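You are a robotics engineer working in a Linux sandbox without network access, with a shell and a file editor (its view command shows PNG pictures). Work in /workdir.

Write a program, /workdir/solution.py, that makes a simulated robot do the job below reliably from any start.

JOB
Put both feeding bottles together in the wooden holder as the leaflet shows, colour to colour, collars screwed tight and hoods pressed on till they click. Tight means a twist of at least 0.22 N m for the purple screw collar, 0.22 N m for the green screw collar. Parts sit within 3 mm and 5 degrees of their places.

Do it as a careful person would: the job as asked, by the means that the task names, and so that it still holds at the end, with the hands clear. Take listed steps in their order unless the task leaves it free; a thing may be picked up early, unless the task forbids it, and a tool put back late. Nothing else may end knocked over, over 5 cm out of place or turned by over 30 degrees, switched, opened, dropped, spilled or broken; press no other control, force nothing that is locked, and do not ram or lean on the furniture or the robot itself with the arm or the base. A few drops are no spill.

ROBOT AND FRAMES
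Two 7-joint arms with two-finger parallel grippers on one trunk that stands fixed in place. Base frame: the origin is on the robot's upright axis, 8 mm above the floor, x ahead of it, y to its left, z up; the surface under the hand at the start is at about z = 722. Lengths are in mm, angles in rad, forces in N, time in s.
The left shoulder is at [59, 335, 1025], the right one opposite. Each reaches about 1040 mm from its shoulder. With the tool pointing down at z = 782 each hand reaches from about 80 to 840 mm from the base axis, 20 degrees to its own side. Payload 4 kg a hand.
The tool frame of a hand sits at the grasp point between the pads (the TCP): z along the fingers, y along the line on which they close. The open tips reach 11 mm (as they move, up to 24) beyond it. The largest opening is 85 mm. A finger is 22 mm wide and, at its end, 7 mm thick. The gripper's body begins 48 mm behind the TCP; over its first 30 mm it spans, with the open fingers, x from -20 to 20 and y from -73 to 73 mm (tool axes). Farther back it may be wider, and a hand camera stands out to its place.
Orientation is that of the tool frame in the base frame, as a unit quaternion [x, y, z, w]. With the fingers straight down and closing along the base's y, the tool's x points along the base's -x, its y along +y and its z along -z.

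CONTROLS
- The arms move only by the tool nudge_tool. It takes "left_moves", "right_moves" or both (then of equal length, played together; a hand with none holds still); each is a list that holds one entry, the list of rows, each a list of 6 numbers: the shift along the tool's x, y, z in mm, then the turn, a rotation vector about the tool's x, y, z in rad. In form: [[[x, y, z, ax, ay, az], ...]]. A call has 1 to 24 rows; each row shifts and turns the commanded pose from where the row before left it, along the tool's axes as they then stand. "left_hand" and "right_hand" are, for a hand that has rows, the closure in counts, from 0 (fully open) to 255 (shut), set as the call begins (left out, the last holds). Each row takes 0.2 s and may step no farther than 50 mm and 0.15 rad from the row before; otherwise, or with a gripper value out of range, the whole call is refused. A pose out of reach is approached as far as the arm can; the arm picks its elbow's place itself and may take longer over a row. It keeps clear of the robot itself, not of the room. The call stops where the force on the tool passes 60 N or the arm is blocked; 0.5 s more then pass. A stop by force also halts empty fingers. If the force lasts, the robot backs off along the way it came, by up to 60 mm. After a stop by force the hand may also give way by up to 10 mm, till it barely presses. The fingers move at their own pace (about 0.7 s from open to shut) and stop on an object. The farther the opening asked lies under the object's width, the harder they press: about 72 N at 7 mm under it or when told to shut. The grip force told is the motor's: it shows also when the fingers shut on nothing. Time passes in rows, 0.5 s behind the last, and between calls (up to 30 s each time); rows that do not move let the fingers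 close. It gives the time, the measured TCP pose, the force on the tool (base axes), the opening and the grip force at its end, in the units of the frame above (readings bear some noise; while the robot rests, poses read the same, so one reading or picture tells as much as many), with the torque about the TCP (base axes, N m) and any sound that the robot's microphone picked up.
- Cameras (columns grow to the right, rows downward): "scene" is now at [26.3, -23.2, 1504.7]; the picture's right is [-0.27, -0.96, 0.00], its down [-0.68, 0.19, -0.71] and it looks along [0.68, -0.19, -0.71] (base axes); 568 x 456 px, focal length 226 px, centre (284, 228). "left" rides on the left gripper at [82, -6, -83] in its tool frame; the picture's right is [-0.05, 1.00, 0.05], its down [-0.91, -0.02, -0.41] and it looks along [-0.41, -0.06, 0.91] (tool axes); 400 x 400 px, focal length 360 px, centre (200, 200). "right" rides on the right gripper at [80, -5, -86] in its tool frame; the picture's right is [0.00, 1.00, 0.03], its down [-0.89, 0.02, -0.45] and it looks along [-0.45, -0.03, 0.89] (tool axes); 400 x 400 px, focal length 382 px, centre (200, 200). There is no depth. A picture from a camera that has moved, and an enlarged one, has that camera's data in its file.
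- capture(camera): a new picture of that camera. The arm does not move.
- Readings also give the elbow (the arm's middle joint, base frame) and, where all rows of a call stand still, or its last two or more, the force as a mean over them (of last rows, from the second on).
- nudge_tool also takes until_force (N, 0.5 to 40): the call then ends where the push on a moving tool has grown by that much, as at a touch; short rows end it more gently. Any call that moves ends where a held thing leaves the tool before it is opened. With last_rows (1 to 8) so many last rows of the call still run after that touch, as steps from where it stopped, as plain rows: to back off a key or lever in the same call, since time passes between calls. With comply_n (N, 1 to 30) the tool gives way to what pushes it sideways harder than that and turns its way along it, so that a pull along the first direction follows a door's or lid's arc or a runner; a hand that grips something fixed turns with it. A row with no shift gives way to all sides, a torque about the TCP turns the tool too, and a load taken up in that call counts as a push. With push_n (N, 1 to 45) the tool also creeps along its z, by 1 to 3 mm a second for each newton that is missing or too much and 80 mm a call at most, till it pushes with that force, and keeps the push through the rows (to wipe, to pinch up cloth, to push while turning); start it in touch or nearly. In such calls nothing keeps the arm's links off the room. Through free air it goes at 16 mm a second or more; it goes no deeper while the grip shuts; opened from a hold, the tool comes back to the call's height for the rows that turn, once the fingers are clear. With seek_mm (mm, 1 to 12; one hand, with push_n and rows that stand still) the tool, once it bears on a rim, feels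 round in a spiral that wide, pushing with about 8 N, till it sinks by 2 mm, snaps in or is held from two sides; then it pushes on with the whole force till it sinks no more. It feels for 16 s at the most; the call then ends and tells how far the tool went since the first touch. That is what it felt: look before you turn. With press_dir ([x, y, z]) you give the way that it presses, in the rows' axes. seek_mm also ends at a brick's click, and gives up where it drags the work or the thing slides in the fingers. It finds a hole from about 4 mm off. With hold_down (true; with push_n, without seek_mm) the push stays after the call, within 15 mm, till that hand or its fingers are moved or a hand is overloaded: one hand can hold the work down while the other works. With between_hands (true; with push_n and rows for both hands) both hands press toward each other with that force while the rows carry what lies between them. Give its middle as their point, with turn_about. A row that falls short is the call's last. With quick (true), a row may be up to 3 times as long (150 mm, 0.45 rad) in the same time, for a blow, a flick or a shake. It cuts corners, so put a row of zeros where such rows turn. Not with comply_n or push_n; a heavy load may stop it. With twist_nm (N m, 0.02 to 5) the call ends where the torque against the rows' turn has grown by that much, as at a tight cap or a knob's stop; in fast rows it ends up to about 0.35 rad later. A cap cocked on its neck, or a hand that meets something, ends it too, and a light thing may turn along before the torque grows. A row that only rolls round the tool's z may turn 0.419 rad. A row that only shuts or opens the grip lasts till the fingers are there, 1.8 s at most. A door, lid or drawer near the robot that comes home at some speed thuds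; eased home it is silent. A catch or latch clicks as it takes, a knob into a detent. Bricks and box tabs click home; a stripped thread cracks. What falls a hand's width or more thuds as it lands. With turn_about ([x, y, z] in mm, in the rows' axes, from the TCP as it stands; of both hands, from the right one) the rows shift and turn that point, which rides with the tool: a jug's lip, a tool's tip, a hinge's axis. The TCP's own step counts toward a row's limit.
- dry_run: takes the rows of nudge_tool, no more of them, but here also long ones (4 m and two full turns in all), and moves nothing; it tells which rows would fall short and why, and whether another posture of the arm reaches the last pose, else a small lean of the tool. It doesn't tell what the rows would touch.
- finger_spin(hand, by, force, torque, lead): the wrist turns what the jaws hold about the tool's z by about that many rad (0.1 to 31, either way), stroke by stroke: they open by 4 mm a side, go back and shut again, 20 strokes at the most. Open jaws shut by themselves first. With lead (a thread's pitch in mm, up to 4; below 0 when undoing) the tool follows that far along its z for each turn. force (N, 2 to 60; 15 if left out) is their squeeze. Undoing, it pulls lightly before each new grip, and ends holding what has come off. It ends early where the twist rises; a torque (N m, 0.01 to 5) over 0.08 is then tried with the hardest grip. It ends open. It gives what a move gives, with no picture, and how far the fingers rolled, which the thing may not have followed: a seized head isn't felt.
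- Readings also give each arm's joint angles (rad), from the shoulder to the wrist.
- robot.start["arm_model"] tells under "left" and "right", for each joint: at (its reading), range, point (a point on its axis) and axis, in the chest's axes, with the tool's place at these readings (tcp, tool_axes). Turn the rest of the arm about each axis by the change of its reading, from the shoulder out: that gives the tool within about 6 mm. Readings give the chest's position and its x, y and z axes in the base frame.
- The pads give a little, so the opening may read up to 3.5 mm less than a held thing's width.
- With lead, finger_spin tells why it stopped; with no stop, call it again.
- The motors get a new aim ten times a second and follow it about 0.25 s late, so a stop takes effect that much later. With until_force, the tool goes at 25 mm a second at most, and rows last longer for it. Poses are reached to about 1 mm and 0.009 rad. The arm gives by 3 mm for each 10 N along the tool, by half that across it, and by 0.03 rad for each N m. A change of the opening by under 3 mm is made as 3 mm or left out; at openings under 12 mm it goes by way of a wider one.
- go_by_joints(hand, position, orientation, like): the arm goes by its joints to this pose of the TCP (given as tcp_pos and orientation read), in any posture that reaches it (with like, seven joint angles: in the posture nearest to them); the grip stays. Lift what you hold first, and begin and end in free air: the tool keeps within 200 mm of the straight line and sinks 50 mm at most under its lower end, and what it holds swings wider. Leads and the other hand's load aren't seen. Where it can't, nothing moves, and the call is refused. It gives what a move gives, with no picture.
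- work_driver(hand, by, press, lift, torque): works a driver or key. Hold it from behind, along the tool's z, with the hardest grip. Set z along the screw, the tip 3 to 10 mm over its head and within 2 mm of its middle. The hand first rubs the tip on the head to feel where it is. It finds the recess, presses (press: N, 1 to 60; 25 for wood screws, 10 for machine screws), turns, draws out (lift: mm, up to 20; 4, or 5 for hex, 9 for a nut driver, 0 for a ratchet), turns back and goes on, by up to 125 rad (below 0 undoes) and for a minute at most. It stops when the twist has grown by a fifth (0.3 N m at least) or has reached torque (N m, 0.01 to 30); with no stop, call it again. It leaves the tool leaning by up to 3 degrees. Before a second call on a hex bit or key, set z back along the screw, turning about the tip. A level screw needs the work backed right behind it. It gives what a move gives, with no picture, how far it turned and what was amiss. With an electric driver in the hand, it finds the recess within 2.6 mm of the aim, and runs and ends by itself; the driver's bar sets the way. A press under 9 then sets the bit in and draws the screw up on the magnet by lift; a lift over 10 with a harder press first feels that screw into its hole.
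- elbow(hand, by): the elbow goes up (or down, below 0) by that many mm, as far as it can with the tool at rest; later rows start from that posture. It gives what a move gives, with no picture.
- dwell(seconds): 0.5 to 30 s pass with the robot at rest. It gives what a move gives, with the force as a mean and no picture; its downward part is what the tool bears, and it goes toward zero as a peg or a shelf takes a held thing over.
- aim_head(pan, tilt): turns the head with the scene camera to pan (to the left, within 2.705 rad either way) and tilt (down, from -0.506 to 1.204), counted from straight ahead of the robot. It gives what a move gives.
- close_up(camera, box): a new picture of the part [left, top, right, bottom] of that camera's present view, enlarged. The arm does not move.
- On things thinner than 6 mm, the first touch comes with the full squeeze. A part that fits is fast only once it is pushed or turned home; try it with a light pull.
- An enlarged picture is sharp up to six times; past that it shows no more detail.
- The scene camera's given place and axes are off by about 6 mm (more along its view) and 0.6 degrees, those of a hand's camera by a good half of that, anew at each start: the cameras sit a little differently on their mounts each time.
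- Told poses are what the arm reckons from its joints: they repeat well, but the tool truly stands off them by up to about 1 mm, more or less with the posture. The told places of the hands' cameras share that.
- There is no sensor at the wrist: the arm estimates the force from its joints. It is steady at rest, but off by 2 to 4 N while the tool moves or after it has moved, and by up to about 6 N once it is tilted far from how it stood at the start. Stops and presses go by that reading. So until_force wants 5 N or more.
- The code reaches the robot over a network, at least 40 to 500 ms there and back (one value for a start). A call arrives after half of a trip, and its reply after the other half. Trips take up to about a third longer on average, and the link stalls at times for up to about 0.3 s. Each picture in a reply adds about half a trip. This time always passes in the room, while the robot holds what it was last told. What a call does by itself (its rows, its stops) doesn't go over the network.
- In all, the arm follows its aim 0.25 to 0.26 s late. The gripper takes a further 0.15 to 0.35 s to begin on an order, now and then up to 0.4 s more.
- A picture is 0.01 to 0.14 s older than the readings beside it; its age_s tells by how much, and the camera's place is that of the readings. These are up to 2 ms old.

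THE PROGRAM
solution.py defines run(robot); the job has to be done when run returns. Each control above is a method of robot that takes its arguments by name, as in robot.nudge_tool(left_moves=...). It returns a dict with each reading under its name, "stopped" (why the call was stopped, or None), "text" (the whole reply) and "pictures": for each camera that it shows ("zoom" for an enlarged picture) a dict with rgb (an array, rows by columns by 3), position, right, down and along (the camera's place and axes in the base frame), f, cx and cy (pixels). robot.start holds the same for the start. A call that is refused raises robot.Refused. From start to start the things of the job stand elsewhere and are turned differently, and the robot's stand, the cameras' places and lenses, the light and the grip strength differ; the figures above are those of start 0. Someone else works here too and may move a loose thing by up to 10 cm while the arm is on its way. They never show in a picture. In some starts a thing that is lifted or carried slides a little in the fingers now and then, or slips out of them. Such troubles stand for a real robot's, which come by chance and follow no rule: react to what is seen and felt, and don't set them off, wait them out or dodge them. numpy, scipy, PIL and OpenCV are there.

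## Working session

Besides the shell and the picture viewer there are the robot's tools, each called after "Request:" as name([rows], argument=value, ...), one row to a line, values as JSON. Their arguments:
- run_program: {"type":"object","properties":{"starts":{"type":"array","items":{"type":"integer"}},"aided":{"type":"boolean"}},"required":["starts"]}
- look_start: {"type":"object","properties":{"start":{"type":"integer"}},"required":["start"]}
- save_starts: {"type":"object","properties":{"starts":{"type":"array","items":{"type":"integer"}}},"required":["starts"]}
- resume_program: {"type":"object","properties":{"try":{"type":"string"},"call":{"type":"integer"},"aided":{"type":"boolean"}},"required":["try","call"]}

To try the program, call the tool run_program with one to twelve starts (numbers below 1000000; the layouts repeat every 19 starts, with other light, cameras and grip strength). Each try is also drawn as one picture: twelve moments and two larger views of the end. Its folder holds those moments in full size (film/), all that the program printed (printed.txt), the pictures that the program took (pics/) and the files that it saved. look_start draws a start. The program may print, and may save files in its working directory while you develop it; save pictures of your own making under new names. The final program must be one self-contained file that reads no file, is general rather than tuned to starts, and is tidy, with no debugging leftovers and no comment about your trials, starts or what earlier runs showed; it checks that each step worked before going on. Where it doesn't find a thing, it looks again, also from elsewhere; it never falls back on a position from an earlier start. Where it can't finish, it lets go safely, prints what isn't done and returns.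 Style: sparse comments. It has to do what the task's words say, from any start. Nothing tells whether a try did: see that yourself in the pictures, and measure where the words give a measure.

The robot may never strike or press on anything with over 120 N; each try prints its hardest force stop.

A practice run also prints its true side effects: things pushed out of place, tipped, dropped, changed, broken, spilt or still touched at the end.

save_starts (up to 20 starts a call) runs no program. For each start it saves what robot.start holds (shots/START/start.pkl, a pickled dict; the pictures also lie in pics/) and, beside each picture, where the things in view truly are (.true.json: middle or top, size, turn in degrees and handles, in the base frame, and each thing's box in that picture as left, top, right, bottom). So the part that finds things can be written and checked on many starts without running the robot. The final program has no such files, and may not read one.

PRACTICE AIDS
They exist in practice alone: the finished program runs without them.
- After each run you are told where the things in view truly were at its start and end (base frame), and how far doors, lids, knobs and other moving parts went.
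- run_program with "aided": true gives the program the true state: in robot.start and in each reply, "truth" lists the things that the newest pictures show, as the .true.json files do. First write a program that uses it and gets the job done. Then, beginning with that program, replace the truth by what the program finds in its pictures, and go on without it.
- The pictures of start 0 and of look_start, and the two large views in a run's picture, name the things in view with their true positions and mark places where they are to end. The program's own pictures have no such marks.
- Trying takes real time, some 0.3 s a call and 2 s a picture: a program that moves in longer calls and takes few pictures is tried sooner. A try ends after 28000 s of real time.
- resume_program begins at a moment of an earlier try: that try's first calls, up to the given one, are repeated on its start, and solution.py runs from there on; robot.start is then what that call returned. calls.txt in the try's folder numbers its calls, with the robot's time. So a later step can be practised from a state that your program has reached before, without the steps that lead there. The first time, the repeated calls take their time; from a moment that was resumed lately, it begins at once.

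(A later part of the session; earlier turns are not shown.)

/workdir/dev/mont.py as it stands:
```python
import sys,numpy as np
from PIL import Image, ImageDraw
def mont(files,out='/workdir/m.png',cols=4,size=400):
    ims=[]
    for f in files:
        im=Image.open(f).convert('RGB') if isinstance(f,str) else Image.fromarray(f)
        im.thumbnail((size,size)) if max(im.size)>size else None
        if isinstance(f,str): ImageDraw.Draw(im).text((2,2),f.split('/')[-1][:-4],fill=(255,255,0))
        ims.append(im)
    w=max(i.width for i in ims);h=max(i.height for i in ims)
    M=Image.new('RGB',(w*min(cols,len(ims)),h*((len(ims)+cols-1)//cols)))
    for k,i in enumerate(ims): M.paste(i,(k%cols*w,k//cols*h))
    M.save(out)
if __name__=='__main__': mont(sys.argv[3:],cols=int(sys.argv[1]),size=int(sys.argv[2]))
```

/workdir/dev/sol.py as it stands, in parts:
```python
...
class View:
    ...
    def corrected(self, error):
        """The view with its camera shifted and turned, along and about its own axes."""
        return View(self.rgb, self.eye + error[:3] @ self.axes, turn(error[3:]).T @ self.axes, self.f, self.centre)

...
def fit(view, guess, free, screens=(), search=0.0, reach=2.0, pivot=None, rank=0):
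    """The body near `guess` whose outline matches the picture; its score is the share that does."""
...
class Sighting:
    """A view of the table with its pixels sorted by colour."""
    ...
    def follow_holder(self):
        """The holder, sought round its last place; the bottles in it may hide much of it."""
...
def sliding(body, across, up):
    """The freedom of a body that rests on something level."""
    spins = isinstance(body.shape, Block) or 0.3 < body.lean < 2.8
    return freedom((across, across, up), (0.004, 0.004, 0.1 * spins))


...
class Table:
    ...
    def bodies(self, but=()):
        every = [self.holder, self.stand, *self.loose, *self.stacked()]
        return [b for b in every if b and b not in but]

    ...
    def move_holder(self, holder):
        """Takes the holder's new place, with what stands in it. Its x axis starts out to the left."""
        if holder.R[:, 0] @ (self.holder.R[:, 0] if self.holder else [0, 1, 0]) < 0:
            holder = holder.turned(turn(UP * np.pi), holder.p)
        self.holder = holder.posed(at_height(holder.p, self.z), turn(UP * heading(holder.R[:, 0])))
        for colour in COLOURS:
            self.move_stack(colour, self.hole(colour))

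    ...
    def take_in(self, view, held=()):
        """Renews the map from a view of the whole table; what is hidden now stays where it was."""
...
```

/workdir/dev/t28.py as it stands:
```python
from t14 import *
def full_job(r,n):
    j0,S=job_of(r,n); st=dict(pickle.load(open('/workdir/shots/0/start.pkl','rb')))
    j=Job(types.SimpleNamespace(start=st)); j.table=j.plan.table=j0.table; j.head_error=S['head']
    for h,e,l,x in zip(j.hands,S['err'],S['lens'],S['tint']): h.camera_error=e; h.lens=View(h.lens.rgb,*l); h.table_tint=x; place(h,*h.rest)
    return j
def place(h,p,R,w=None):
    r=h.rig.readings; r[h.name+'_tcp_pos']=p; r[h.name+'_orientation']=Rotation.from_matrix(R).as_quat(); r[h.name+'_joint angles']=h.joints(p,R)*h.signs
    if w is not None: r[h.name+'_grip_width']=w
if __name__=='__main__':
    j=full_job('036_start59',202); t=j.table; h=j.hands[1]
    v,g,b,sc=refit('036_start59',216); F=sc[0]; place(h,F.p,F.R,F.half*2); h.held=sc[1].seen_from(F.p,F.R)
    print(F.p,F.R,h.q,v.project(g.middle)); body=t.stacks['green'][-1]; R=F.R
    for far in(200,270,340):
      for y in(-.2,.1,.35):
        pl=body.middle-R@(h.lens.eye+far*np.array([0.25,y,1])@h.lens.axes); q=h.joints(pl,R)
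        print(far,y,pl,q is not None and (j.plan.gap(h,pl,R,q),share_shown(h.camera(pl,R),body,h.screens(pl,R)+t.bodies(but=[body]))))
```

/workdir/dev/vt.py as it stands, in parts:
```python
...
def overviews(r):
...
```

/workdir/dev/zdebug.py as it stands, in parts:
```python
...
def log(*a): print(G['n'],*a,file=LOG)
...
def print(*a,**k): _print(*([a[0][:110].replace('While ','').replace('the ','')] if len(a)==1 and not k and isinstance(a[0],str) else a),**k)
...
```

```bash
cd /workdir; cat src/d_find.py; cat src/c_fit.py
```

```text
# ---------------------------------------------------------------- finding parts

# Log red/green, log blue/green and log brightness, each less that of the leaflet's paper.
TINTS = [("white", 0.02, -0.05, -0.05), ("wood", 0.17, -0.34, -0.36), ("wood", 0.15, -0.46, -0.4),
         ("purple", 0.32, 0.59, -0.6), ("purple", 0.12, 0.33, -0.53), ("blue", -0.56, 0.32, -0.53),
         ("green", -0.74, -0.37, -0.74), ("green", -0.42, -0.2, -0.62)]
SHADES = [("grey", -0.07, 0.06, -0.3), ("dark", -0.04, 0.06, -1.3)]
PAINTS = {"holder": "wood", "teat": "wood", "insert": "white", "tube": "blue"}
# The leans at which a part comes to rest when it has fallen over.
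FALLEN = {"bottle": [1.571], "insert": [1.13, 2.2, np.pi], "tube": [1.534], "teat": [1.876],
          "collar": [1.571, np.pi], "hood": [1.571, 2.08, np.pi]}
HEADINGS = np.arange(24) * np.pi / 12
ASKEW = freedom((5, 5, 5), (0.1, 0.1, 0.1))


def disc(radius):
    return cv2.getStructuringElement(cv2.MORPH_ELLIPSE, (2 * max(1, int(radius)) + 1,) * 2)


def grown(mask, radius):
    return cv2.dilate(mask.astype(np.uint8), disc(radius)) > 0


def opened(mask, radius):
    return cv2.morphologyEx(mask.astype(np.uint8), cv2.MORPH_OPEN, disc(radius)) > 0


def blobs(mask, least):
    """The pixels (x, y) of each connected patch of at least that area, the largest first."""
    count, labels, stats, _ = cv2.connectedComponentsWithStats(mask.astype(np.uint8))
    large = [k for k in range(1, count) if stats[k, cv2.CC_STAT_AREA] >= least]
    return sorted((np.argwhere(labels == k)[:, ::-1] for k in large), key=len, reverse=True)


def tints(rgb):
    r, g, b = np.log(cv2.GaussianBlur(rgb, (0, 0), 0.8).astype(np.float32) + 8).transpose(2, 0, 1)
    return np.stack([r - g, b - g, (r + g + b) / 3], axis=-1)


def paints(tint, top, hue_only=False):
    """A mask for each paint. `tint` is a picture less the table top's tint, `top` that tint less the paper's."""
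    palette = [("table", *top), ("table", *(top - [0, 0, 0.4]))] + TINTS + SHADES * (not hue_only)
    weights = np.float32([1, 1, 0 if hue_only else 0.1])
    nearest = np.argmin([(tint + np.float32(top - t[1:])) ** 2 @ weights for t in palette], axis=0)
    names = np.array([t[0] for t in palette])
    return {name: (names == name)[nearest] for name in set(names)}


def paint_share(view, painted, body, screens):
    """How much of a body's visible paint shows in the right colour."""
    quads = body.world(body.shape.patches(painted=True))
    facing = np.cross(quads[:, 3] - quads[:, 1], quads[:, 2] - quads[:, 0]).repeat(2, axis=0) / 4
    points = ([[3, 1, 1, 3], [1, 3, 3, 1]] @ quads).reshape(-1, 3) / 8 + 0.3 * unit(facing)
    areas = np.sum(facing * unit(view.eye - points), axis=1) - 0.1 * np.linalg.norm(facing, axis=1)
    seen = (areas > 0) & view.shows(view.project(points))
    for screen in (body, *screens):
        seen &= ~screen.hides(points, view.eye)
    x, y = (view.project(points[seen]) + 0.5).astype(int).T
    return (areas[seen] @ painted[PAINTS.get(body.kind, body.colour)][y, x] + 25) / (areas[seen].sum() + 25)


class Sighting:
    """A view of the table with its pixels sorted by colour."""

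    def __init__(self, view, table):
        self.view, self.table = view, table
        tint, bare = tints(view.rgb), table.bare_points()
        self.bare = bare[view.shows(view.project(bare))]
        self.tint = tint - np.median(self.sample(tint, self.bare), axis=0)
        self.painted = paints(self.tint, table.tint)
        self.grain = view.mm_per_pixel(self.bare.mean(axis=0))

    def sample(self, image, points):
        x, y = np.moveaxis(np.clip(self.view.project(points) + 0.5, 0, self.view.size - 1).astype(int), -1, 0)
        return image[y, x]

    def top_tint(self):
        """The table top's tint less that of the leaflet, which is the largest pale thing on it."""
        tint = self.sample(self.tint, self.bare)
        pale = tint[(tint[:, 0] > 0.06) & (abs(tint[:, 1] + 0.2) < 0.23) & (tint[:, 2] > 0.1)]
        return -np.median(pale, axis=0) if len(pale) > 80 else self.table.tint

    def covered(self, bodies):
        mask = np.zeros(self.tint.shape[:2], bool)
        for body in bodies:
            mask |= self.view.mask(body)
        return mask

    def paint_area(self, body):
        return self.painted[PAINTS.get(body.kind, body.colour)][self.view.mask(body, True)].sum() * self.grain ** 2

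    def rim(self):
        """The outline of the table top."""
        top = blobs(opened(self.painted["table"], 8 / self.grain), 1)[0]
        return self.view.on_plane(cv2.convexHull(top.astype(np.int32))[:, 0], self.table.z)[:, :2].astype(np.float32)

    def paper(self):
        """Where the leaflet is, whose pictures look like the parts."""
        table, mask = self.table, np.zeros(self.tint.shape[:2], np.uint8)
        for blob in blobs(opened(self.painted["white"], 2 / self.grain), 4000 / self.grain ** 2):
            inside = [p for p in blob[::len(blob) // 1500 + 1] if table.inset(self.view.on_plane(p, table.z)) > 40]
            if len(inside) > 2:
                cv2.fillConvexPoly(mask, cv2.convexHull(np.int32(inside)), 1)
        return mask > 0

    def matched(self, evidence, body, pixel, reach):
        """How well a body's colour agrees with the evidence within `reach` mm of a pixel, and the body there."""
        view, z = self.view, body.middle[2]
        body = body.posed(body.p + view.on_plane(pixel, z) - body.middle)
        fine = view.mm_per_pixel(body.middle)
        half = int((1.3 * body.span + 6) / fine)
        blank = np.zeros((2 * half + 1, 2 * half + 1, 3), np.uint8)
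        patch = View(blank, view.eye, view.axes, view.f, view.centre - pixel + half)
        inner = patch.mask(body, painted=True)
        # A tube stands only in something, which hides its foot.
        sunk = body.kind == "tube" and body.lean < 0.1
        if sunk:
            low, high = patch.project(np.array([body.at(30), body.top]))
            inner &= (np.dstack(np.indices(inner.shape)[::-1]) - low) @ (high - low) > 0
        around = grown(inner, 5 / fine) & ~grown(inner, 1)
        pattern = inner / (inner.sum() + 1) - 0.5 * around / (around.sum() + 1)
        reach = int(reach / fine)
        window = cv2.getRectSubPix(evidence, (2 * (half + reach) + 1,) * 2, tuple(map(float, pixel)))
        _, merit, _, where = cv2.minMaxLoc(cv2.matchTemplate(window, pattern.astype(np.float32), cv2.TM_CCORR))
        body = body.posed(body.p + view.on_plane(pixel + where - reach, z) - body.middle)
        if sunk:
            beside = np.array([body.at(30) + 14 * level(a) for a in HEADINGS])
            merit += 0.15 - 0.7 * self.sample(self.painted["table"], beside).mean()
        return merit, body

    def find(self, wanted, known):
        """Bodies of the wanted sorts, the clearest first. The known ones explain what they cover."""
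        table, paper, wanted, found = self.table, self.paper(), list(wanted), []
        covered = grown(self.covered(known) | opened(self.painted["blue"], 20 / self.grain), 2 / self.grain)
        for bar, paint in itertools.product((1.5, 1.25, 1.0, 0.85), ("wood", *COLOURS, "blue", "white")):
            painted = self.painted[paint]
            for blob in blobs(opened(painted & ~covered, 1), 90 / self.grain ** 2):
                sorts = {s for s in wanted if PAINTS.get(s[0], s[1]) == paint}
                if not sorts or table.inset(self.view.on_plane(blob.mean(axis=0), table.z + 30)) < -30:
                    continue
                evidence = np.where(covered, 0, np.where(painted, 1, -0.6)).astype(np.float32)
                evidence[[0, -1]] = evidence[:, [0, -1]] = 0
                reach = 25 + min(np.ptp(blob, axis=0).max() * self.grain / 2, 60)
                trials = [self.matched(evidence, b, blob.mean(axis=0), reach)
                          for s in sorts for b in table.poses(*s, fallen=bar < 1.5)]
                trials = [(merit, b) for merit, b in trials if merit > bar - 0.6 and table.inset(b.middle) > 0
                          and not self.sample(paper, b.top if b.kind == "holder" else b.p)]
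                trials.sort(key=lambda t: 0.3 * (t[1].lean > 0.3) - t[0])
                trials = [(merit, fit(self.view, b, sliding(b, 6, 0.5), known + found, search=6, reach=4))
                          for merit, b in trials[:5]]
                merits = [merit + b.score - 0.12 * (b.lean > 0.3) for merit, b in trials]
                if trials and max(merits) > bar:
                    body = trials[np.argmax(merits)][1]
                    wanted.remove(body.sort)
                    found.append(body)
                    covered |= grown(self.view.mask(body), 2 / self.grain)
        return found

    def hints(self, kind, colour):
        """Rough poses of a part that may lie anyhow, also on other things: a list for each patch of its colour."""
        table, paint = self.table, PAINTS.get(kind, colour)
        part = Body(kind, UP * table.z, table.scale, colour=colour)
        others = table.bodies(but=[table.holder])
        alike = [b for b in others if PAINTS.get(b.kind, b.colour) == paint or (b.kind == "bottle" and not colour)]
        wood = self.painted["wood"] & grown(self.view.mask(table.holder), 4 / self.grain)
        # The holder is a little redder than a teat.
        wood &= wood.any() and self.tint[..., 0] > np.median(self.tint[wood, 0]) - 0.045
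        known = wood | self.paper() | grown(self.covered(alike), 2 / self.grain)
        strange = opened(self.painted[paint] & ~known, 1)
        evidence = np.where(strange, 1, np.where(self.covered(others), 0, -0.6)).astype(np.float32)
        evidence[[0, -1]] = evidence[:, [0, -1]] = 0
        poses = [body for lean in HEADINGS[:13] for floor in (0, 36, 125, 165)
                 for body in leaning(part, lean, table.z + floor * table.scale)]
        for blob in [b for b in blobs(strange, 90 / self.grain ** 2) if len(b) < 6000 / self.grain ** 2][:4]:
            trials = sorted((self.matched(evidence, b, blob.mean(axis=0), 30) for b in poses), key=lambda t: -t[0])
            if trials[0][0] > 0.3 and table.inset(trials[0][1].middle) > 0:
                yield [body for _, body in trials[:40]]

    def follow_holder(self):
        """The holder, sought round its last place; the bottles in it may hide much of it."""
        table, old = self.table, self.table.holder
        evidence = np.float32(self.painted["wood"]) - self.painted["table"] - 2 * np.float32(self.paper())
        trials = [self.matched(evidence, b, self.view.project(old.middle), 130) for b in table.poses(*old.sort, False)]
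        options = []
        for merit, body in sorted(trials, key=lambda t: -t[0])[:5]:
            screens = [b.seen_from(old.p, old.R).carried(body.p, body.R) for b in table.stacked()]
            body = fit(self.view, body, sliding(body, 6, 0.5), screens, search=10, reach=4)
            options.append((merit + body.score, body))
        return max(options, key=lambda option: option[0])[1]

    def find_stand(self, tubes, screens):
        """The block that these tubes stand in."""
        table, pitch = self.table, SHAPES["stand"].pitch * self.table.scale
        guesses = [Body("stand", at_height(tube.p, table.z) + level(a) * pitch, table.scale, turn(UP * a))
                   for tube in tubes for a in HEADINGS]
        return clearest(fit(self.view, g, sliding(g, 1, 0.5), screens, reach=5) for g in guesses)


def leaning(body, lean, floor):
    """A body at one lean to all sides, resting on a level."""
    body = body.posed(body.p, turn([0, lean, 0])).resting(floor)
    return [body.turned(turn(UP * a), body.p) for a in np.linspace(0, 2 * np.pi, int(body.span * np.sin(lean)) + 2)[1:]]


def wobbled(match, bodies):
    """The best fit that is reached by tipping some fitted bodies to and fro."""
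    for by, keep in ((0.3, 4), (0.15, 3), (0.07, 2)):
        bodies = sorted(bodies, key=lambda body: body.score)[-keep:]
        tipped = [b.turned(turn(b.R @ level(a) * by), b.middle) for b in bodies for a in HEADINGS[::6]]
        bodies += [match(body, ASKEW, search, 3) for body in tipped + bodies for search in (0, 8)]
    return clearest(bodies)


def sliding(body, across, up):
    """The freedom of a body that rests on something level."""
    spins = isinstance(body.shape, Block) or 0.3 < body.lean < 2.8
    return freedom((across, across, up), (0.004, 0.004, 0.1 * spins))

# ---------------------------------------------------------------- fitting outlines

class View:
    """A picture with its camera: `eye` is its place, the rows of `axes` its right, down and along."""

    def __init__(self, rgb, eye, axes, f, centre):
        self.rgb, self.eye, self.axes, self.f = rgb, eye, axes, f
        self.centre = np.array(centre, float)
        self.size = np.array(rgb.shape[1::-1])
        self._slopes = None

    @classmethod
    def of(cls, picture):
        u, _, vt = np.linalg.svd([picture["right"], picture["down"], picture["along"]])
        centre = picture["cx"] - 0.5, picture["cy"] - 0.5
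        return cls(np.asarray(picture["rgb"]), np.array(picture["position"], float), u @ vt, picture["f"], centre)

    def corrected(self, error):
        """The view with its camera shifted and turned, along and about its own axes."""
        return View(self.rgb, self.eye + error[:3] @ self.axes, turn(error[3:]).T @ self.axes, self.f, self.centre)

    def project(self, points):
        q = (points - self.eye) @ self.axes.T
        return q[..., :2] / np.maximum(q[..., 2:], 1.0) * self.f + self.centre

    def on_plane(self, pixels, z):
        flat = (np.asarray(pixels, float) - self.centre) / self.f
        ray = np.concatenate([flat, np.ones_like(flat[..., :1])], axis=-1) @ self.axes
        return self.eye + ray * (z - self.eye[2]) / np.minimum(ray[..., 2:], -0.02)

    def mm_per_pixel(self, point):
        return max((point - self.eye) @ self.axes[2], 1.0) / self.f

    def shows(self, pixels, margin=3):
        return ((pixels >= margin) & (pixels < self.size - 1 - margin)).all(axis=-1)

    def shrunk(self, factor):
        if factor > 0.9:
            return self
        rgb = cv2.resize(self.rgb, None, fx=factor, fy=factor, interpolation=cv2.INTER_AREA)
        return View(rgb, self.eye, self.axes, self.f * factor, (self.centre + 0.5) * factor - 0.5)

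    def cropped(self, pixel, half):
        low = np.clip(pixel - half, 0, self.size - 8).astype(int)
        high = np.clip(pixel + half, low + 8, self.size).astype(int)
        return View(self.rgb[low[1]:high[1], low[0]:high[0]], self.eye, self.axes, self.f, self.centre - low)

    def contrast(self, pixels, normals):
        """Edge strength across the normals at the pixels (n, m, 2), in units of the grain."""
        if self._slopes is None:
            image = cv2.GaussianBlur(np.log(self.rgb.astype(np.float32) + 25), (0, 0), 0.9)
            grey = image.mean(axis=2, keepdims=True)
            image = grey + 1.8 * (image - grey)
            dx, dy = cv2.Scharr(image, -1, 1, 0) / 32, cv2.Scharr(image, -1, 0, 1) / 32
            grain = np.clip(np.percentile(np.sqrt((dx * dx + dy * dy).sum(axis=2)), 35), 0.005, 0.012)
            self._slopes = dx / grain, dy / grain
        where = np.ascontiguousarray(pixels, np.float32)
        dx, dy = (cv2.remap(d, where, None, cv2.INTER_LINEAR) for d in self._slopes)
        nx, ny = (normals[:, None, None, k].astype(np.float32) for k in (0, 1))
        across, along = dx * nx + dy * ny, dy * nx - dx * ny
        across, along = (np.sqrt(np.einsum("ijk,ijk->ij", d, d)) for d in (across, along))
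        return np.maximum(across - 1.3 * along, 0)

    def mask(self, body, painted=False):
        mask = np.zeros(self.size[::-1], np.uint8)
        quads = body.world(body.shape.patches(painted))
        facing = np.cross(quads[:, 3] - quads[:, 1], quads[:, 2] - quads[:, 0])
        quads = quads[np.sum(facing * (self.eye - quads[:, 0]), axis=1) > 0]
        for quad in np.round(np.clip(self.project(quads), -4000, 4000) * 4).astype(np.int32):
            cv2.fillConvexPoly(mask, quad, 1, shift=2)
        return mask > 0


def image_normals(view, points, tangents):
    return unit(view.project(points + tangents * 0.1) - view.project(points))[:, ::-1] * [1, -1]


def outline(view, body, screens=(), spacing=4.0):
    """A body's visible edges: points in space, their pixels and their normals in the picture."""
    gap = np.clip(spacing * view.mm_per_pixel(body.middle), 0.9, 5.0)
    points, tangents = body.edges(view.eye, gap)
    keep = view.shows(view.project(points))
    for screen in screens:
        keep &= ~screen.hides(points, view.eye)
    points, tangents = points[keep], tangents[keep]
    return points, view.project(points), image_normals(view, points, tangents)


def share_shown(view, body, screens):
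    points = body.edges(view.eye, 5.0)[0]
    seen = view.shows(view.project(points), 10)
    for screen in screens:
        seen &= ~screen.hides(points, view.eye)
    return seen.sum() / max(len(seen), 1)


def nearest_edges(view, pixels, normals, reach):
    """For each pixel, the offset along its normal of the likeliest edge, and how clear that is (0 to 1)."""
    offsets = np.arange(-np.ceil(reach) - 0.5, np.ceil(reach) + 0.6, 0.5)
    c = view.contrast(pixels[:, None] + normals[:, None] * offsets[:, None], normals)
    before, here, after = c[:, :-2], c[:, 1:-1], c[:, 2:]
    clear = here ** 2 / (here ** 2 + 6) * ((here >= before) & (here > after))
    k = np.argmax(clear * here ** 0.15 * np.exp(-(offsets[1:-1] / reach) ** 2), axis=1)
    a, b, d, clear = (v[np.arange(len(k)), k] for v in (before, here, after, clear))
    return offsets[k + 1] + 0.25 * np.clip((a - d) / (a - 2 * b + d - 1e-6), -1, 1), clear


def slide(view, body, screens, reach, rank):
    """The shift in pixels, up to `reach` mm, that lays an outline best (rank 0) or next best on the picture's edges."""
    small = view.shrunk(view.mm_per_pixel(body.middle) / max(0.3, reach / 26))
    _, pixels, normals = outline(small, body, screens, 3.0)
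    if len(pixels) < 10:
        return np.zeros(2)
    n = int(np.ceil(reach / small.mm_per_pixel(body.middle)))
    shifts = np.mgrid[-n:n + 1, -n:n + 1].reshape(2, -1).T
    shifts = shifts[np.hypot(*shifts.T) <= n]
    skip = len(pixels) // 160 + 1
    c = small.contrast(pixels[::skip, None] + shifts, normals[::skip])
    score = (c / (c + 5)).mean(axis=0) * (1 - 0.1 * (np.hypot(*shifts.T) / n) ** 2)
    for _ in range(rank):
        score[np.hypot(*(shifts - shifts[np.argmax(score)]).T) < 3.5] = 0
    return shifts[np.argmax(score)] * view.f / small.f


def freedom(shift, tilt=(0, 0, 0), R=np.eye(3)):
    """How far a fit may move a body: expected errors along and about the columns of R."""
    return np.kron(np.eye(2), R) * np.array([*shift, *tilt], float)


def along_sight(view, body, floor):
    """The shift along the line of sight that brings a body to within a millimetre of resting on a level."""
    sight, off = body.middle - view.eye, floor - body.bottom
    return sight * (off - np.clip(off, -1, 1)) / min(sight[2], -0.5 * length(sight))


def clearest(bodies):
    return max(bodies, key=lambda body: body.score)


def fit(view, guess, free, screens=(), search=0.0, reach=2.0, pivot=None, rank=0):
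    """The body near `guess` whose outline matches the picture; its score is the share that does."""
    pivot = guess.middle if pivot is None else pivot

    def posed(x):
        d = free @ x
        R = turn(d[3:])
        return guess.posed(pivot + d[:3] + R @ (guess.p - pivot), R @ guess.R)

    def flow(points, x):
        arm = points - pivot - (free @ x)[:3]
        moves = free[:3].T[:, None] + np.cross(free[3:].T[:, None], arm)
        return (view.project(points + moves * 1e-3) - view.project(points)) * 1e3

    x = np.zeros(6)
    if search:
        J = flow(guess.middle[None], x)[:, 0].T
        x = J.T @ np.linalg.solve(J @ J.T + 0.01 * np.eye(2), slide(view, guess, screens, search, rank))
    fine = view.mm_per_pixel(guess.middle)
    tolerance = max(0.22, 0.9 * fine)
    for span in np.geomspace(max(reach, 2.5 * fine, search / 16), 2 * tolerance, 6):
        points, pixels, normals = outline(view, posed(x), screens)
        if len(points) < 12:
            return posed(x)
        offset, clear = nearest_edges(view, pixels, normals, span / fine)
        J = (flow(points, x) * normals).sum(axis=2).T * fine
        step = np.zeros(6)
        for spread in (span, span / 2, span / 3):
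            w = clear / (1 + ((offset * fine - J @ step) / spread) ** 2) ** 2
            w *= min(1, 60 / len(w)) / tolerance ** 2
            step = np.linalg.solve((J.T * w) @ J + np.eye(6), (J.T * w) @ offset * fine - x)
        x = x + step
    body = posed(x)
    body.score = float(np.mean(clear * np.exp(-0.5 * ((offset * fine - J @ step) / tolerance) ** 2)))
    return body


def fit_held(view, guess, fingers):
    """Fits a body that may have slid or swung between the pads, trying poses at random till one is clear."""
    R, dice = fingers.R, np.random.default_rng(0)
    pivot, free = fingers.p + R[:, 2] * (fingers.tip - 7), freedom((2, 0.8, 2), (0.015, 0.05, 0), R)
    best = fit(view, guess, free, [fingers], reach=1.5, pivot=pivot)
    for k, enough in enumerate(np.linspace(0.62, 0.5, 500)):
        if best.score > enough:
            break
        start, spread = (guess, min(1, k / 60)) if k % 2 else (best, 0.5)
        *shift, tilt = dice.normal(size=4) * [7, 1.5, 7, 0.35] * spread * dice.uniform(0.3, 1)
        trial = start.posed(start.p + R @ shift).turned(turn(R[:, 1] * tilt), pivot)
        trial = fit(view, trial, 1.5 * free, [fingers], 5 * (k % 3 == 0), 3, pivot)
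        best = max(best, trial, key=lambda body: body.score - 0.008 * min(10, length(body.p - guess.p)))
    swung = [best.turned(turn(R[:, 1] * tilt), pivot) for tilt in (-0.1, -0.05, 0.05, 0.1) if best.kind == "tube"]
    return clearest([best, *(fit(view, trial, free, [fingers], reach=0.6, pivot=pivot) for trial in swung)])
```

```bash
cd /workdir; cat dev/zdebug.py dev/t14.py; cat dev/vt.py | head -80; ls runs | tail -30
```

```text
# ======== development only
import pickle, time, traceback
from PIL import Image
np.set_printoptions(precision=2, suppress=True, linewidth=200)
LOG=open('log.txt','w',buffering=1); G={'n':0,'truth':[],'fits':[],'job':None}
def log(*a): print(G['n'],*a,file=LOG)
def flush_fit():
    F=G['fits']
    if F:
        n,v,g,b,sc,T=max(F,key=lambda f:f[3].score); G['fits']=[]
        im=v.rgb.copy()
        for u in outline(v,b,sc)[1]: im[int(u[1]+.5),int(u[0]+.5)]=(255,0,0)
        cv2.putText(im,'%.2f'%b.score,(2,26),0,.45,(255,255,0)); Image.fromarray(im).save('f%04d_%s.png'%(n,b.kind))
        pickle.dump(((v.eye,v.axes,v.f,v.centre),[(x.kind,x.p,x.scale,x.R,x.colour,x.squash) if isinstance(x,Body) else (x.p,x.R,x.half*2) for x in [F[0][2],b,*sc]]),open('f%04d.pkl'%n,'wb'))
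        c=[o for o in T if b.kind in o['name'].split()[-1]]
        e=min(((b.middle-o['centre'],o['tilt']) for o in c),key=lambda t:length(t[0]),default='')
        print(n,'   fit',b.kind,'%.2f'%b.score,'(first %.2f of %d)'%(F[0][3].score,len(F)),'p',b.p,'moved',b.p-F[0][2].p,'lean %.3f'%b.lean,'ERR',e,file=LOG)
_call=Rig.call
def call(self,control,**k):
    flush_fit(); G['n']+=1
    r=_call(self,control,**k)
    if r.get('truth'): G['truth']=r['truth']
    if 'seek_mm' in k: log('   SEEK',[l for l in r['text'].splitlines() if not l.startswith(('left_','right_','chest','clock','head'))])
    if 'twist_nm' in k:
        h='left' if 'left_moves' in k else 'right'; log('   TWIST %.2f'%k['twist_nm'],len(k[h+'_moves'][0]),str(r['stopped'])[11:18],r.get('heard',''),'F',r[h+'_grip_force'],r[h+'_grip_width'],r[h+'_tcp_pos'],r[h+'_contact_force'],r[h+'_ft_torque'][2])
    elif r.get('stopped') or r.get('heard') or 'out of reach' in r['text']:
        h=k.get('hand') or ('left' if 'left_moves' in k else 'right')
        log('   >',control,h,(r.get('stopped') or '')[:70],r.get('heard',''),'SHORT'*('out of reach' in r['text']),r.get(h+'_tcp_pos'),r.get(h+'_contact_force'))
    return r
Rig.call=call
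_fit=fit
def fit(view,guess,free,screens=(),*a,**k):
    b=_fit(view,guess,free,screens,*a,**k)
    if view.size[0]==400: G['fits'].append((G['n'],view,guess.posed(guess.p),b,[s.posed(s.p) if isinstance(s,Body) else s for s in screens],G['truth']))
    return b
def short(a):
    if isinstance(a,Hand): return a.name
    if isinstance(a,Body): return '%s/%s%s^%.2f'%(a.kind,a.colour or '',a.p.round(1),a.lean)
    if isinstance(a,np.ndarray): return str(a.round(1)) if a.ndim==1 else 'R'
    if isinstance(a,(tuple,list)): return '('+' '.join(map(short,a))+')'
    if isinstance(a,float): return '%.2f'%a
    return str(a)
def trace(cls,name,after=None,before=True):
    f=getattr(cls,name)
    def g(self,*a,**k):
        flush_fit()
        if before: log('t=%.0f'%G['job'].rig.readings['clock'],name,*map(short,a))
        try: r=f(self,*a,**k)
        except Exception as t:
            flush_fit()
            if not hasattr(t,'seen'): t.seen=1; log('TROUBLE in',name,t if isinstance(t,Trouble) else traceback.format_exc().replace('\n',' | '))
            raise
        flush_fit()
        if after: log('  ',name,'->',after(self,r,*a))
        return r
    setattr(cls,name,g)
def state(job):
    B=lambda x:x and (x.kind,x.p,x.scale,x.R,x.colour,x.squash); t=job.table
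    pickle.dump(dict(tint=[h.table_tint for h in job.hands],fast=[(c,i) for c,s in t.stacks.items() for i,b in enumerate(s) if b in job.fast],err=[h.camera_error for h in job.hands],lens=[(h.lens.eye,h.lens.axes,h.lens.f,h.lens.centre) for h in job.hands],head=job.head_error,top=t.tint,z=t.z,scale=t.scale,rim=t.rim,holder=B(t.holder),stand=B(t.stand),
        loose=[B(b) for b in t.loose],stacks={c:[B(b) for b in s] for c,s in t.stacks.items()},clutter=np.packbits(t.clutter<0)),open('state%04d.pkl'%G['n'],'wb'))
for n in('pick','put_on','set_down','recover','review','put_aside','drag'): trace(Job,n)
for n in('add','screw','push_home'): trace(Job,n,lambda s,r,*a:state(s))
trace(Job,'calibrate',lambda s,r,*a:(state(s),[h.camera_error*[1,1,1,57,57,57] for h in s.hands],s.head_error*[1,1,1,57,57,57],s.table.z,s.table.scale))
trace(Job,'read_overview',lambda s,r:' '.join(short(b)+':%.2f'%b.score for b in [s.table.holder,s.table.stand,*s.table.loose] if b),False)
trace(Job,'lower',lambda s,r,h,p,*a:'short %.1f off %s F %s'%(r,(h.p-p)[:2],h.reading('contact_force')),False)
trace(Hand,'press',lambda s,r,f:(round(r[0][2],1),r[1],s.p,s.reading('contact_force'),'tip %.1f'%((s.p[2]+s.R[2,2]*24.3-11*abs(s.R[2,0])*(s.R[2,0]>.05)-G['job'].table.z)/G['job'].table.scale-10)),False); trace(Job,'seated',lambda s,r,*a:r,False)
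trace(Job,'hunt',lambda s,r,*a:short(r)+':%.2f'%r.score); trace(Strokes,'run_down',lambda s,r,*a:r)
trace(Hand,'grip',lambda s,r,w:'%s asked %.1f got %.1f F %.0f'%(s.name,w,s.opening,s.reading('grip_force')),False)
for n in('stopover','screwing','dragging','holder_place'): trace(Planner,n,lambda s,r,*a:short(r),False)
_init=Job.__init__
def init(self,robot): G['job']=self; _init(self,robot)
Job.__init__=init
_print=print
def print(*a,**k): _print(*([a[0][:110].replace('While ','').replace('the ','')] if len(a)==1 and not k and isinstance(a[0],str) else a),**k)
_run=run
def run(robot):
    t0=time.time(); c0=time.process_time()
    try: _run(robot)
    finally: flush_fit(); print('real %.0f cpu %.0f'%(time.time()-t0,time.process_time()-c0))
from vt import *
import types,time,sys,os
def job_of(r,n):
    "a Job with the last state before call n"
    ns=[int(f[-8:-4]) for f in glob.glob(rundir(r)+'/state*.pkl')]; t,S=table_of(r,max(k for k in ns if k<=n))
    j=Job.__new__(Job); j.table=t; j.misses=0; j.lost={}; j.staged=None; j.turned=[]; j.fast=[]
    return j,S
def fake(v,sc,tint): return types.SimpleNamespace(look=lambda *a:v,screens=lambda *a:[s for s in sc if isinstance(s,Fingers)],p=0,R=0,table_tint=tint)
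if __name__=='__main__':
    ims=[]
    for n in (209,219,254):
        v,g,b,sc=refit('028_start2',n); j,S=job_of('028_start2',n); j.table.loose=[g]; t0=time.time()
        s=j.examine(fake(v,sc,S['tint'][1]),g,22); print(n,s.score,s.p,s.lean,time.time()-t0)
from sol import *
import json,pickle,glob
from PIL import Image
from mont import mont
np.set_printoptions(precision=2,suppress=True,linewidth=170)
def mk(c,rgb=None):
    A=np.array([c['right'],c['down'],c['along']]); u,_,vt=np.linalg.svd(A)
    return View(c['rgb'] if rgb is None else rgb,np.array(c['position'],float),u@vt,c['f'],[c['cx']-.5,c['cy']-.5])
def load(f):
    f=glob.glob('/workdir/runs/'+f.split('/')[0]+'*/pics/'+f.split('/')[1]+'*.png')[0]
    return mk(json.load(open(f[:-3]+'json')),np.array(Image.open(f).convert('RGB')))
def draw(v,bodies,screens=(),k=1,txt=None,col=(255,0,0)):
    im=cv2.resize(v.rgb,None,fx=k,fy=k,interpolation=cv2.INTER_CUBIC)
    for b in bodies:
        for u in outline(v,b,screens)[1]:
            x,y=np.round((u+.5)*k-.5).astype(int); im[y,x]=col
    if txt: cv2.putText(im,txt,(2,12),0,.4,(255,255,0))
    return im
def resid(v,b,screens=(),reach=1.2):
    "per profile feature: signed radial residual etc"
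    P,px,n=outline(v,b,screens); f=v.mm_per_pixel(b.middle); o,c=nearest_edges(v,px,n,reach/f); return b.local(P),px+n*o[:,None],n,c
def section(v,b,k=10,pad=3):
    "resample the picture on the plane through the axis"
    side=unit(np.cross(b.axis,v.eye-b.p)); R=b.shape.radius+pad; H=b.shape.height+pad
    r,z=np.meshgrid(np.arange(-R,R,1/k),np.arange(H,-pad,-1/k))
    uv=v.project(b.p+b.scale*(r[...,None]*side+z[...,None]*b.axis)).astype(np.float32)
    im=cv2.remap(v.rgb,uv,None,cv2.INTER_CUBIC)
    for sg in(1,-1):
        pts=np.c_[(sg*b.shape.outer[:,0]+R)*k,(H-b.shape.outer[:,1])*k]
        if sg>0: cv2.polylines(im,[np.round(pts).astype(np.int32)],False,(255,0,0))
    for zz in range(0,int(H),5): im[int((H-zz)*k),:6 if zz%10 else 14]=(255,255,0)
    return im
def data(n,r='019'): return pickle.load(open(glob.glob('/workdir/runs/%s_start%d/data.pkl'%(r,n))[0],'rb'))
def calib(views,g):
    obs=[]
    for v in views:
        b=fit(v,g,freedom((8,8,8),(.01,.01,0)),search=12); ray=b.p-v.eye
        b=max([fit(v,b.posed(b.p+k*(b.middle-v.eye),np.eye(3)),freedom((8,8,8),(.005,.005,0)),reach=.6) for k in(-.03,-.015,0,.015,.03)],key=lambda b:b.score)
        obs.append((v.eye,v.axes,b.middle))
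    def res(x):
        r=[x[:3]/2.5,x[3:6]/.005,[(x[9]-1)/.05]]
        for eye,A,m in obs:
            d=A@(eye+A.T@x[:3]+A.T@turn(x[3:6])@A@(m-eye)*x[9]-x[6:9]); ray=unit(A@(m-eye)); dd=d@ray
            r+=[(d-dd*ray)/.25,[dd/.7]]
        return np.concatenate(r)
    x=least_squares(res,np.r_[np.zeros(6),g.middle,1],x_scale=[1,1,1,.003,.003,.003,1,1,1,.003],loss='soft_l1').x
    b=Body(g.kind,x[6:9]-UP*g.shape.height/2*g.scale*x[9],g.scale*x[9])
    return x,b
def fixv(v,x): return View(v.rgb,v.eye+v.axes.T@x[:3],turn(x[3:6]).T@v.axes,v.f,v.centre)
def kind_of(o): return [k for k in('holder','stand','hood','insert','tube','teat','collar','bottle','leaflet','vase','case') if k in o['name']][0]
def body_of(o,s):
    k=kind_of(o); return Body(k,[*o['centre'][:2],o['foot_top_z'][0]],s,turn(UP*np.radians(o['yaw'])) if k in('holder','stand') else None,([c for c in COLOURS if c in o['name']]+[None])[0])
def groups(kind): return [(n,Body(*b),[View(*v) for v in V]) for n,b,V in pickle.load(open('/workdir/dev/groups.pkl','rb')) if b[0]==kind]
def mosaic(D,F=800):
    sc=mk(D['scene']['pictures']['scene']); k=F/sc.f; M=cv2.resize(sc.rgb,None,fx=k,fy=k); c=(sc.centre+.5)*k-.5
    for t in D['tiles']:
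        v=mk(t['pictures']['zoom']); a=F/v.f
        H=np.array([[a,0,c[0]-a*v.centre[0]],[0,a,c[1]-a*v.centre[1]]])
        cv2.warpAffine(v.rgb,H,M.shape[1::-1],M,cv2.INTER_LINEAR,cv2.BORDER_TRANSPARENT)
    return View(M,sc.eye,sc.axes,F,c)
def rundir(r): return glob.glob('/workdir/runs/%s*'%r)[0] if '_' not in r else '/workdir/runs/'+r
def refit(r,n):
    "view, first guess, best body, screens of a logged fit"
    d=rundir(r); (eye,axes,f,c),L=pickle.load(open(d+'/f%04d.pkl'%n,'rb'))
    ov=np.array(Image.open(glob.glob(d+'/f%04d_*.png'%n)[0]))[...,:3].astype(int); best=None
    for j in glob.glob(d+'/pics/*.json'):
        if 'true' in j: continue
        J=json.load(open(j))
        if abs(J['f']-f)<.2 and abs(J['cx']-.5-c[0])<.2 and abs(J['cy']-.5-c[1])<.2:
            im=np.array(Image.open(j[:-4]+'png').convert('RGB')); e=abs(im-ov).mean()
            if best is None or e<best[0]: best=e,im
    B=[Body(*x) if isinstance(x[0],str) else Fingers(*x) for x in L]
    return View(best[1],eye,axes,f,c),B[0],B[1],B[2:]
def overviews(r):
    "the mosaics of a run"
    out=[]
    for j in sorted(glob.glob(rundir(r)+'/pics/*.json'),key=lambda s:int(s.split('/')[-1].split('_')[0])):
        if 'true' in j or '/000_' in j: continue
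        J=json.load(open(j))
        if J['position'][2]<1400: continue
039_start13
039_start8
039_start9
040_start101
040_start14
040_start15
040_start16
040_start17
040_start18
041_start36
042_start35
042_start36
042_start55
042_start78
043_start200
043_start55
044_start209
044_start210
044_start211
044_start212
044_start213
044_start214
044_start215
044_start216
045_start217
045_start218
045_start220
045_start221
045_start222
045_start223
```

```bash
cd /workdir/dev; sed -n 80,120p vt.py; cat t44.py; ./l2 045_start222 440 900 | cut -c1-200 | head -70
```

```text
        if J['position'][2]<1400: continue
        J['rgb']=np.array(Image.open(j[:-4]+'png').convert('RGB'))
        if 'scene' in j: out.append({'scene':{'pictures':{'scene':J}},'tiles':[]})
        else: out[-1]['tiles'].append({'pictures':{'zoom':J}})
    out=[mosaic(D) for D in out if D['tiles']]
    return [v.cropped(v.project(np.array([720,-60,730.])),np.array([720,330])) for v in out]
def table_of(r,n):
    S=pickle.load(open(rundir(r)+'/state%04d.pkl'%n,'rb')); t=Table(); B=lambda x:x and Body(*x)
    t.tint=S.get('top',t.tint); t.z=S['z']; t.scale=S['scale']; t.rim=S['rim']; t.holder=B(S['holder']); t.stand=B(S['stand'])
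    t.loose=[B(b) for b in S['loose']]; t.stacks={c:[B(b) for b in s] for c,s in S['stacks'].items()}
    f=np.unpackbits(S['clutter'])[:CELLS[...,0].size].reshape(CELLS.shape[:3])>0; t.clutter=ndimage.distance_transform_edt(~f)*CELL-CELL/2
    return t,S
def save(im,f='/workdir/m.png'): Image.fromarray(im).save(f)
from t28 import *
import glob
from multiprocessing import Pool
def f(r):
    try:
        n=int(sorted(glob.glob('../runs/%s/state*'%r))[1][-8:-4]); j=full_job(r,n)
    except Exception as e: return ''
    t=j.table; old=[b for b in t.loose if b.kind=='tube']; t.loose=[]; t.stand=None
    t.take_in(overviews(r)[0].corrected(j.head_error))
    T=[b for b in t.loose if b.kind=='tube']
    return '%s n%d %s st %s | '%(r[1:3]+r[9:].rjust(4,'_'),len(t.loose),' '.join('%.2f%s'%(b.score,'(%.0f^%.1f)'%(d,b.lean) if (d:=min([99]+[length(b.p-o.p) for o in old]))>2 else '') for b in T),t.stand and '%.2f'%t.stand.score)
R=[x.split('/')[2] for x in sorted(glob.glob('../runs/03[5-9]*/log.txt')+glob.glob('../runs/04*/log.txt'))]
print(''.join(Pool(2).map(f,R)))
442 pick right collar/green[581 -503 737]^0.00 6.02 0
447 fit collar 0.67 p [580 -503 736] lean 0.000 E[1.19, 0.25, -0.43]), 0)
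451 lower -> short -0.2 off [-0.2 0.04] F [0.2 0.2 1.8]
452 fit collar 0.75 p [580 -503 736 ] lean 0.001 E[1.29, 0.28, -0.42]), 0)
454 grip -> right asked 41.8 got 47.9 F 55
455 put_on right green
458 fit teat 0.61 p [668 -143 878] lean 0.001 E[1.85, 0.88, -0.49]), 4)
459 fit collar 0.71 p [647 -122 947] lean 0.001 E[-0.43, 1.01, -1.05]), 0)
465 lower -> short 0.6 off [0.49 0.37] F [0.8 -0.4 0.7]
468 fit collar 0.74 p [669 -143 869] lean 0.010 E[0.26, 0.98, -0.93]), 0)
468 screw green
468 screwing -> (1.19 (right 0.79 0 1.57) (6.15 1.40))
473 fit collar 0.19 p [668 -154 869 ] lean 0.000 E[6.58, 5.28, -0.82]), 0)
473 TROUBLE in screw the collar is not where it was
483 ov -> hood/purple[688 -312 737]^0.00:0.81 hood/green[565 291 737]^0.00:0.59
486 fit collar 0.70 p [661 -158 869] lean 0.009 E[-0.5 , 1.2 , -0.81]), 0)
486 ov -> hood/purple[688 -312 737]^0.00:0.81 hood/green[565 291 737]^0.00:0.59
486 screw green
486 screwing -> (1.29 (right 1.05 0 1.57) (0.13 1.40))
492 fit collar 0.65 p [663 -159 869] lean 0.001 E[1.26, 0.5 , -0.13]), 0)
497 lower -> short -0.4 off [0.21 0.58] F [1.7 -3.5 5.3]
500 grip -> left asked 40.6 got 54.0 F 93
504 fit collar 0.66 p [661 -158 869] lean 0.001 E[-0.27, 0.52, -0.68]), 0)
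506 lower -> short -0.9 off [-0.23 0.38] F [0.4 -0.1 2.3]
509 run_down 1.57 False
512 grip -> right asked 41.8 got 48.3 F 56
517 grip -> right asked 44.4 got 48.3 F 36
522 grip -> right asked 44.6 got 48.3 F 36
527 grip -> right asked 44.6 got 48.3 F 36
529 grip -> right asked 59.8 got 59.3 F 1
532 grip -> right asked 44.8 got 48.3 F 28
537 grip -> right asked 43.8 got 48.3 F 37
542 grip -> right asked 44.1 got 48.3 F 36
547 grip -> right asked 28.8 got 47.9 F 94
552 grip -> right asked 44.2 got 49.0 F 45
557 grip -> right asked 28.8 got 49.0 F 94
561 grip -> right asked 28.8 got 49.0 F 93
563 run_down -> True
566 fit collar 0.70 p [660 -160 863] lean 0.011 E[-0.13, -0.17, 0.26]), 0)
569 pick right hood/green[565 291 737]^0.00 0.79 0.45
574 fit hood 0.72 p [567 293 737 ] lean 0.052 E[0.27, 1.96, 1.22]), 0)
577 lower -> short -0.2 off [0.21 -0.23] F [-0.8 1.3 0.8]
578 fit hood 0.58 p [567 293 737] lean 0.050 E[0.19, 2.1 , 1.18]), 0)
582 grip -> right asked 45.9 got 46.7 F 13
583 put_on right green
587 fit collar 0.63 p [662 -159 863] lean 0.000 E[1.41, 0.28, 0.46]), 0)
588 fit hood 0.82 p [616 -200 942] lean 0.023 E[-0.03, 0.83, -5.1 ]), 3)
596 lower -> short -0.1 off [-0.04 -0.3 ] F [-0.1 1.3 0.5]
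600 fit hood 0.66 p [661 -160 873] lean 0.008 E[0.7 , 0.09, -4.6 ]), 0)
600 push_home green
602 fit hood 0.56 p [660 -159 876] lean 0.001 E[-0.17, 0.55, -1.52]), 0)
603 grip -> right asked 0.0 got 0.0 F 75
607 lower -> short 0.7 off [0.37 0.13] F [-1.2 1.2 3.6]
609 > right snap [663, -158, 956] [-6.5, -0.8, 43.8]
609 press -> ((35.3), True, ([663, -158, 956]), ([-6.5, -0.8, 43.8]), 'tip 175')
612 fit hood 0.62 p [661 -159 872] lean 0.034 E[-1.22, 0.38, -3.43]), 0)
612 pick right hood/purple[688 -312 737]^0.00 0.79 0.15
616 fit hood 0.74 p [687 -312 736] lean 0.007 E[1.26, 0.57, 0.13]), 0)
618 lower -> short -1.1 off [-0.6 0.11] F [0.3 0.9 0.6]
619 fit hood 0.69 p [686 -312 736] lean 0.006 E[0.68, 1.02, 0.11]), 0)
623 grip -> right asked 45.9 got 46.4 F 9
624 put_on right purple
626 INJECT drop hood/purple[670 -200 975]^0.01
627 TROUBLE in put_on injected drop
637 ov -> 
639 fit hood 0.20 p [647 -54.68 871] lean 0.441 E[-14.31, 117, -6.4 ]), 0)
639 seated -> False
641 fit collar 0.68 p [646 -54.99 862] lean 0.009 E[0.37, 1.1 , -0.18]), 0)
641 ov -> 
649 ov -> 
```

```bash
cd /workdir/dev; cat > t50.py <<'E'
from t28 import *
import glob,re
from multiprocessing import Pool
def f(r):
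    out=[]
    L=open('../runs/%s/log.txt'%r).read().splitlines()
    O=overviews(r)
    sts=sorted(int(f[-8:-4]) for f in glob.glob('../runs/%s/state*'%r))
    rec=[int(l.split()[0]) for l in L if ' recover' in l and 'TROUBLE' not in l]
    if not rec or not sts or rec[-1]<sts[0]: return ''
    try: j=full_job(r,rec[-1])
    except Exception as e: return ''
    t=j.table
    if not any(len(s)>=5 for s in t.stacks.values()): return ''
    v=O[-1].corrected(j.head_error); t.take_in(v); h=Sighting(v,t).follow_holder(); t.move_holder(h)
    for c,s in t.stacks.items():
        if len(s)<5: continue
        top=s[-1]
        b=fit(v,top,sliding(top,6,.7),t.bodies(but=[top]),search=10,reach=3)
        out.append('%s %s %s %.2f %s h%.2f'%(r,c,top.kind,b.score,(b.p-top.p).round(1),h.score))
    return '\n'.join(out)+'\n'
R=[x.split('/')[2] for x in sorted(glob.glob('../runs/03[5-9]*/log.txt')+glob.glob('../runs/04*/log.txt'))]
print(''.join(Pool(2).map(f,R)))
E
python3 t50.py
```

```text
035_start39 purple collar 0.58 [ 5.3 -2.4  0.1] h0.85
035_start39 green collar 0.59 [3.5 0.3 0. ] h0.85
035_start42 purple collar 0.58 [ 0.2  0.5 -0. ] h0.70
035_start42 green collar 0.59 [2.5 0.4 0. ] h0.70
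035_start43 purple collar 0.60 [ 1.4 -1.5  0. ] h0.76
035_start43 green collar 0.55 [-1.7  1.7 -0. ] h0.76
035_start63 purple collar 0.54 [ 1.7 -1.3  0.1] h0.61
035_start63 green collar 0.65 [ 0.8  0.8 -0. ] h0.61
038_start60 green collar 0.61 [ 1.3  0.2 -0. ] h0.79
039_start11 purple hood 0.45 [-12.1   0.7  -0.2] h0.77
039_start11 green collar 0.71 [0.9 0.5 0. ] h0.77
039_start13 purple collar 0.68 [ 1.2 -0.7  0. ] h0.78
039_start13 green collar 0.60 [1.7 0.  0. ] h0.78
040_start14 purple collar 0.63 [2.2 0.1 0. ] h0.87
040_start14 green hood 0.49 [-8.9  3.9 -0.2] h0.87
040_start16 purple collar 0.68 [ 2.1 -0.8  0. ] h0.81
040_start16 green hood 0.45 [-9.2  3.2 -0.1] h0.81
040_start17 green collar 0.58 [-6.6  4.9 -0.2] h0.81
042_start55 purple hood 0.54 [-8.4  3.7 -0.1] h0.86
042_start55 green collar 0.63 [ 1.9 -0.6  0. ] h0.86
044_start210 purple collar 0.57 [ 1.4 -0.9  0. ] h0.77
044_start210 green hood 0.51 [-8.2  4.2 -0.1] h0.77
044_start213 purple collar 0.62 [-1.5  0.4 -0.1] h0.83
044_start213 green collar 0.71 [ 0.8 -0.2  0. ] h0.83
044_start215 purple collar 0.67 [-2.  -0.8 -0. ] h0.77
045_start217 purple collar 0.59 [1.4 0.3 0. ] h0.71
045_start217 green collar 0.62 [-0.8  0.5 -0. ] h0.71
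045_start221 purple collar 0.59 [ 1.4 -0.   0. ] h0.78
045_start221 green collar 0.58 [ 3.3 -0.2  0.1] h0.78
045_start222 purple collar 0.59 [ 1.2 -2.3  0. ] h0.82
045_start222 green hood 0.33 [-3.  -5.1 -0. ] h0.82
045_start223 purple collar 0.59 [ 1.8 -0.4  0. ] h0.71
045_start223 green collar 0.53 [-0.5 -0.2 -0. ] h0.71
```

```bash
cd /workdir/dev; sed -i 's/if len(s)<5: continue/if len(s)<6: continue/; s/top=s\[-1\]/top=s[4]/; s/len(s)>=5/len(s)>=6/' t50.py; python3 t50.py; tail -5 ../runs/045_start222/printed.txt; ./l2 045_start222 640 900 | cut -c1-160 | head -40
```

```text
039_start11 purple collar 0.58 [-0.7 -0.2 -0. ] h0.77
040_start14 green collar 0.88 [ 1.1 -0.   0. ] h0.87
040_start16 green collar 0.77 [1.7 0.7 0. ] h0.81
042_start55 purple collar 0.87 [ 1.6 -1.4  0. ] h0.86
044_start210 green collar 0.77 [1.9 0.1 0. ] h0.77
045_start222 green collar 0.22 [ 5.4 11.4  0. ] h0.82

placing purple hood: hood is not where it was seen
placing purple hood: hood is not where it was seen
placing purple hood: hood is not where it was seen
Both bottles are put together.
real 3227 cpu 214
641 fit collar 0.68 p [646 -54.99 862] lean 0.009 E[0.37, 1.1 , -0.18]), 0)
641 ov -> 
649 ov -> 
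649 hunt (hood purple)
652 fit hood 0.01 p [649 -253 755] lean 0.814 E[2.04, -78.82, -128]), 0)
655 fit hood 0.59 p [633 -298 744] lean 0.301 E[-27.5 , -130 , -132]), 0)
655 hunt -> hood/purple[633 -298 744]^0.30:0.59
655 pick right hood/purple[633 -298 744]^0.30 2.36 0
660 fit hood 0.02 p [650 -291 740] lean 0.270 E[-17.64, -120, -135]), 0)
660 TROUBLE in pick the hood is not where it was seen
670 ov -> 
672 fit hood 0.19 p [684 -55.66 895] lean 0.124 E[17.1 , 105, 19.92]), 0)
672 seated -> False
674 fit collar 0.64 p [671 -58.49 862] lean 0.007 E[-0.39, 0.57, -0.18]), 0)
674 ov -> 
682 ov -> 
682 hunt (hood purple)
685 fit hood 0.68 p [627 -82.85 756] lean 0.402 E[-38.97, 70.31, -121]), 0)
685 hunt -> hood/purple[627 -82.9 756]^0.40:0.68
685 stopover -> (inf left 0 2.64 5.76 hood/purple[500 0. 737]^0.00)
685 drag hood/purple[627 -82.9 756]^0.40
685 dragging -> (left [628 -93.7 808] R [-50. 0. 0.])
688 fit hood 0.12 p [647 -79.75 758] lean 0.432 E[-20.45, 72.44, -119]), 0)
688 TROUBLE in drag the hood is not where it was seen
698 ov -> 
700 fit hood 0.20 p [684 -55.62 896] lean 0.131 E[17.07, 105, 20.93]), 0)
700 seated -> False
702 fit collar 0.67 p [671 -58.69 862] lean 0.011 E[-0.28, 0.41, -0.17]), 0)
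702 ov -> 
702 hunt (hood purple)
707 fit hood 0.67 p [635 -325 756] lean 0.917 E[-28.77, -139, -130]), 0)
707 hunt -> hood/purple[635 -325 756]^0.92:0.67
707 pick right hood/purple[635 -325 756]^0.92 -3.12 -0.70
710 > go_by_joints right thud [640, -300, 991] [0.0, 1.2, 0.1]
712 fit hood 0.07 p [618 -311 761] lean 0.882 E[-78.79, -103, -134]), 13)
712 TROUBLE in pick the hood is not where it was seen
722 ov -> hood/purple[683 -60.1 737]^0.00:0.60
724 fit collar 0.67 p [733 -112 862] lean 0.008 E[0.29, 0.76, -0.26]), 0)
724 ov -> hood/purple[683 -60.1 737]^0.00:0.60
724 pick right hood/purple[683 -60.1 737]^0.00 5.76 0.60
```

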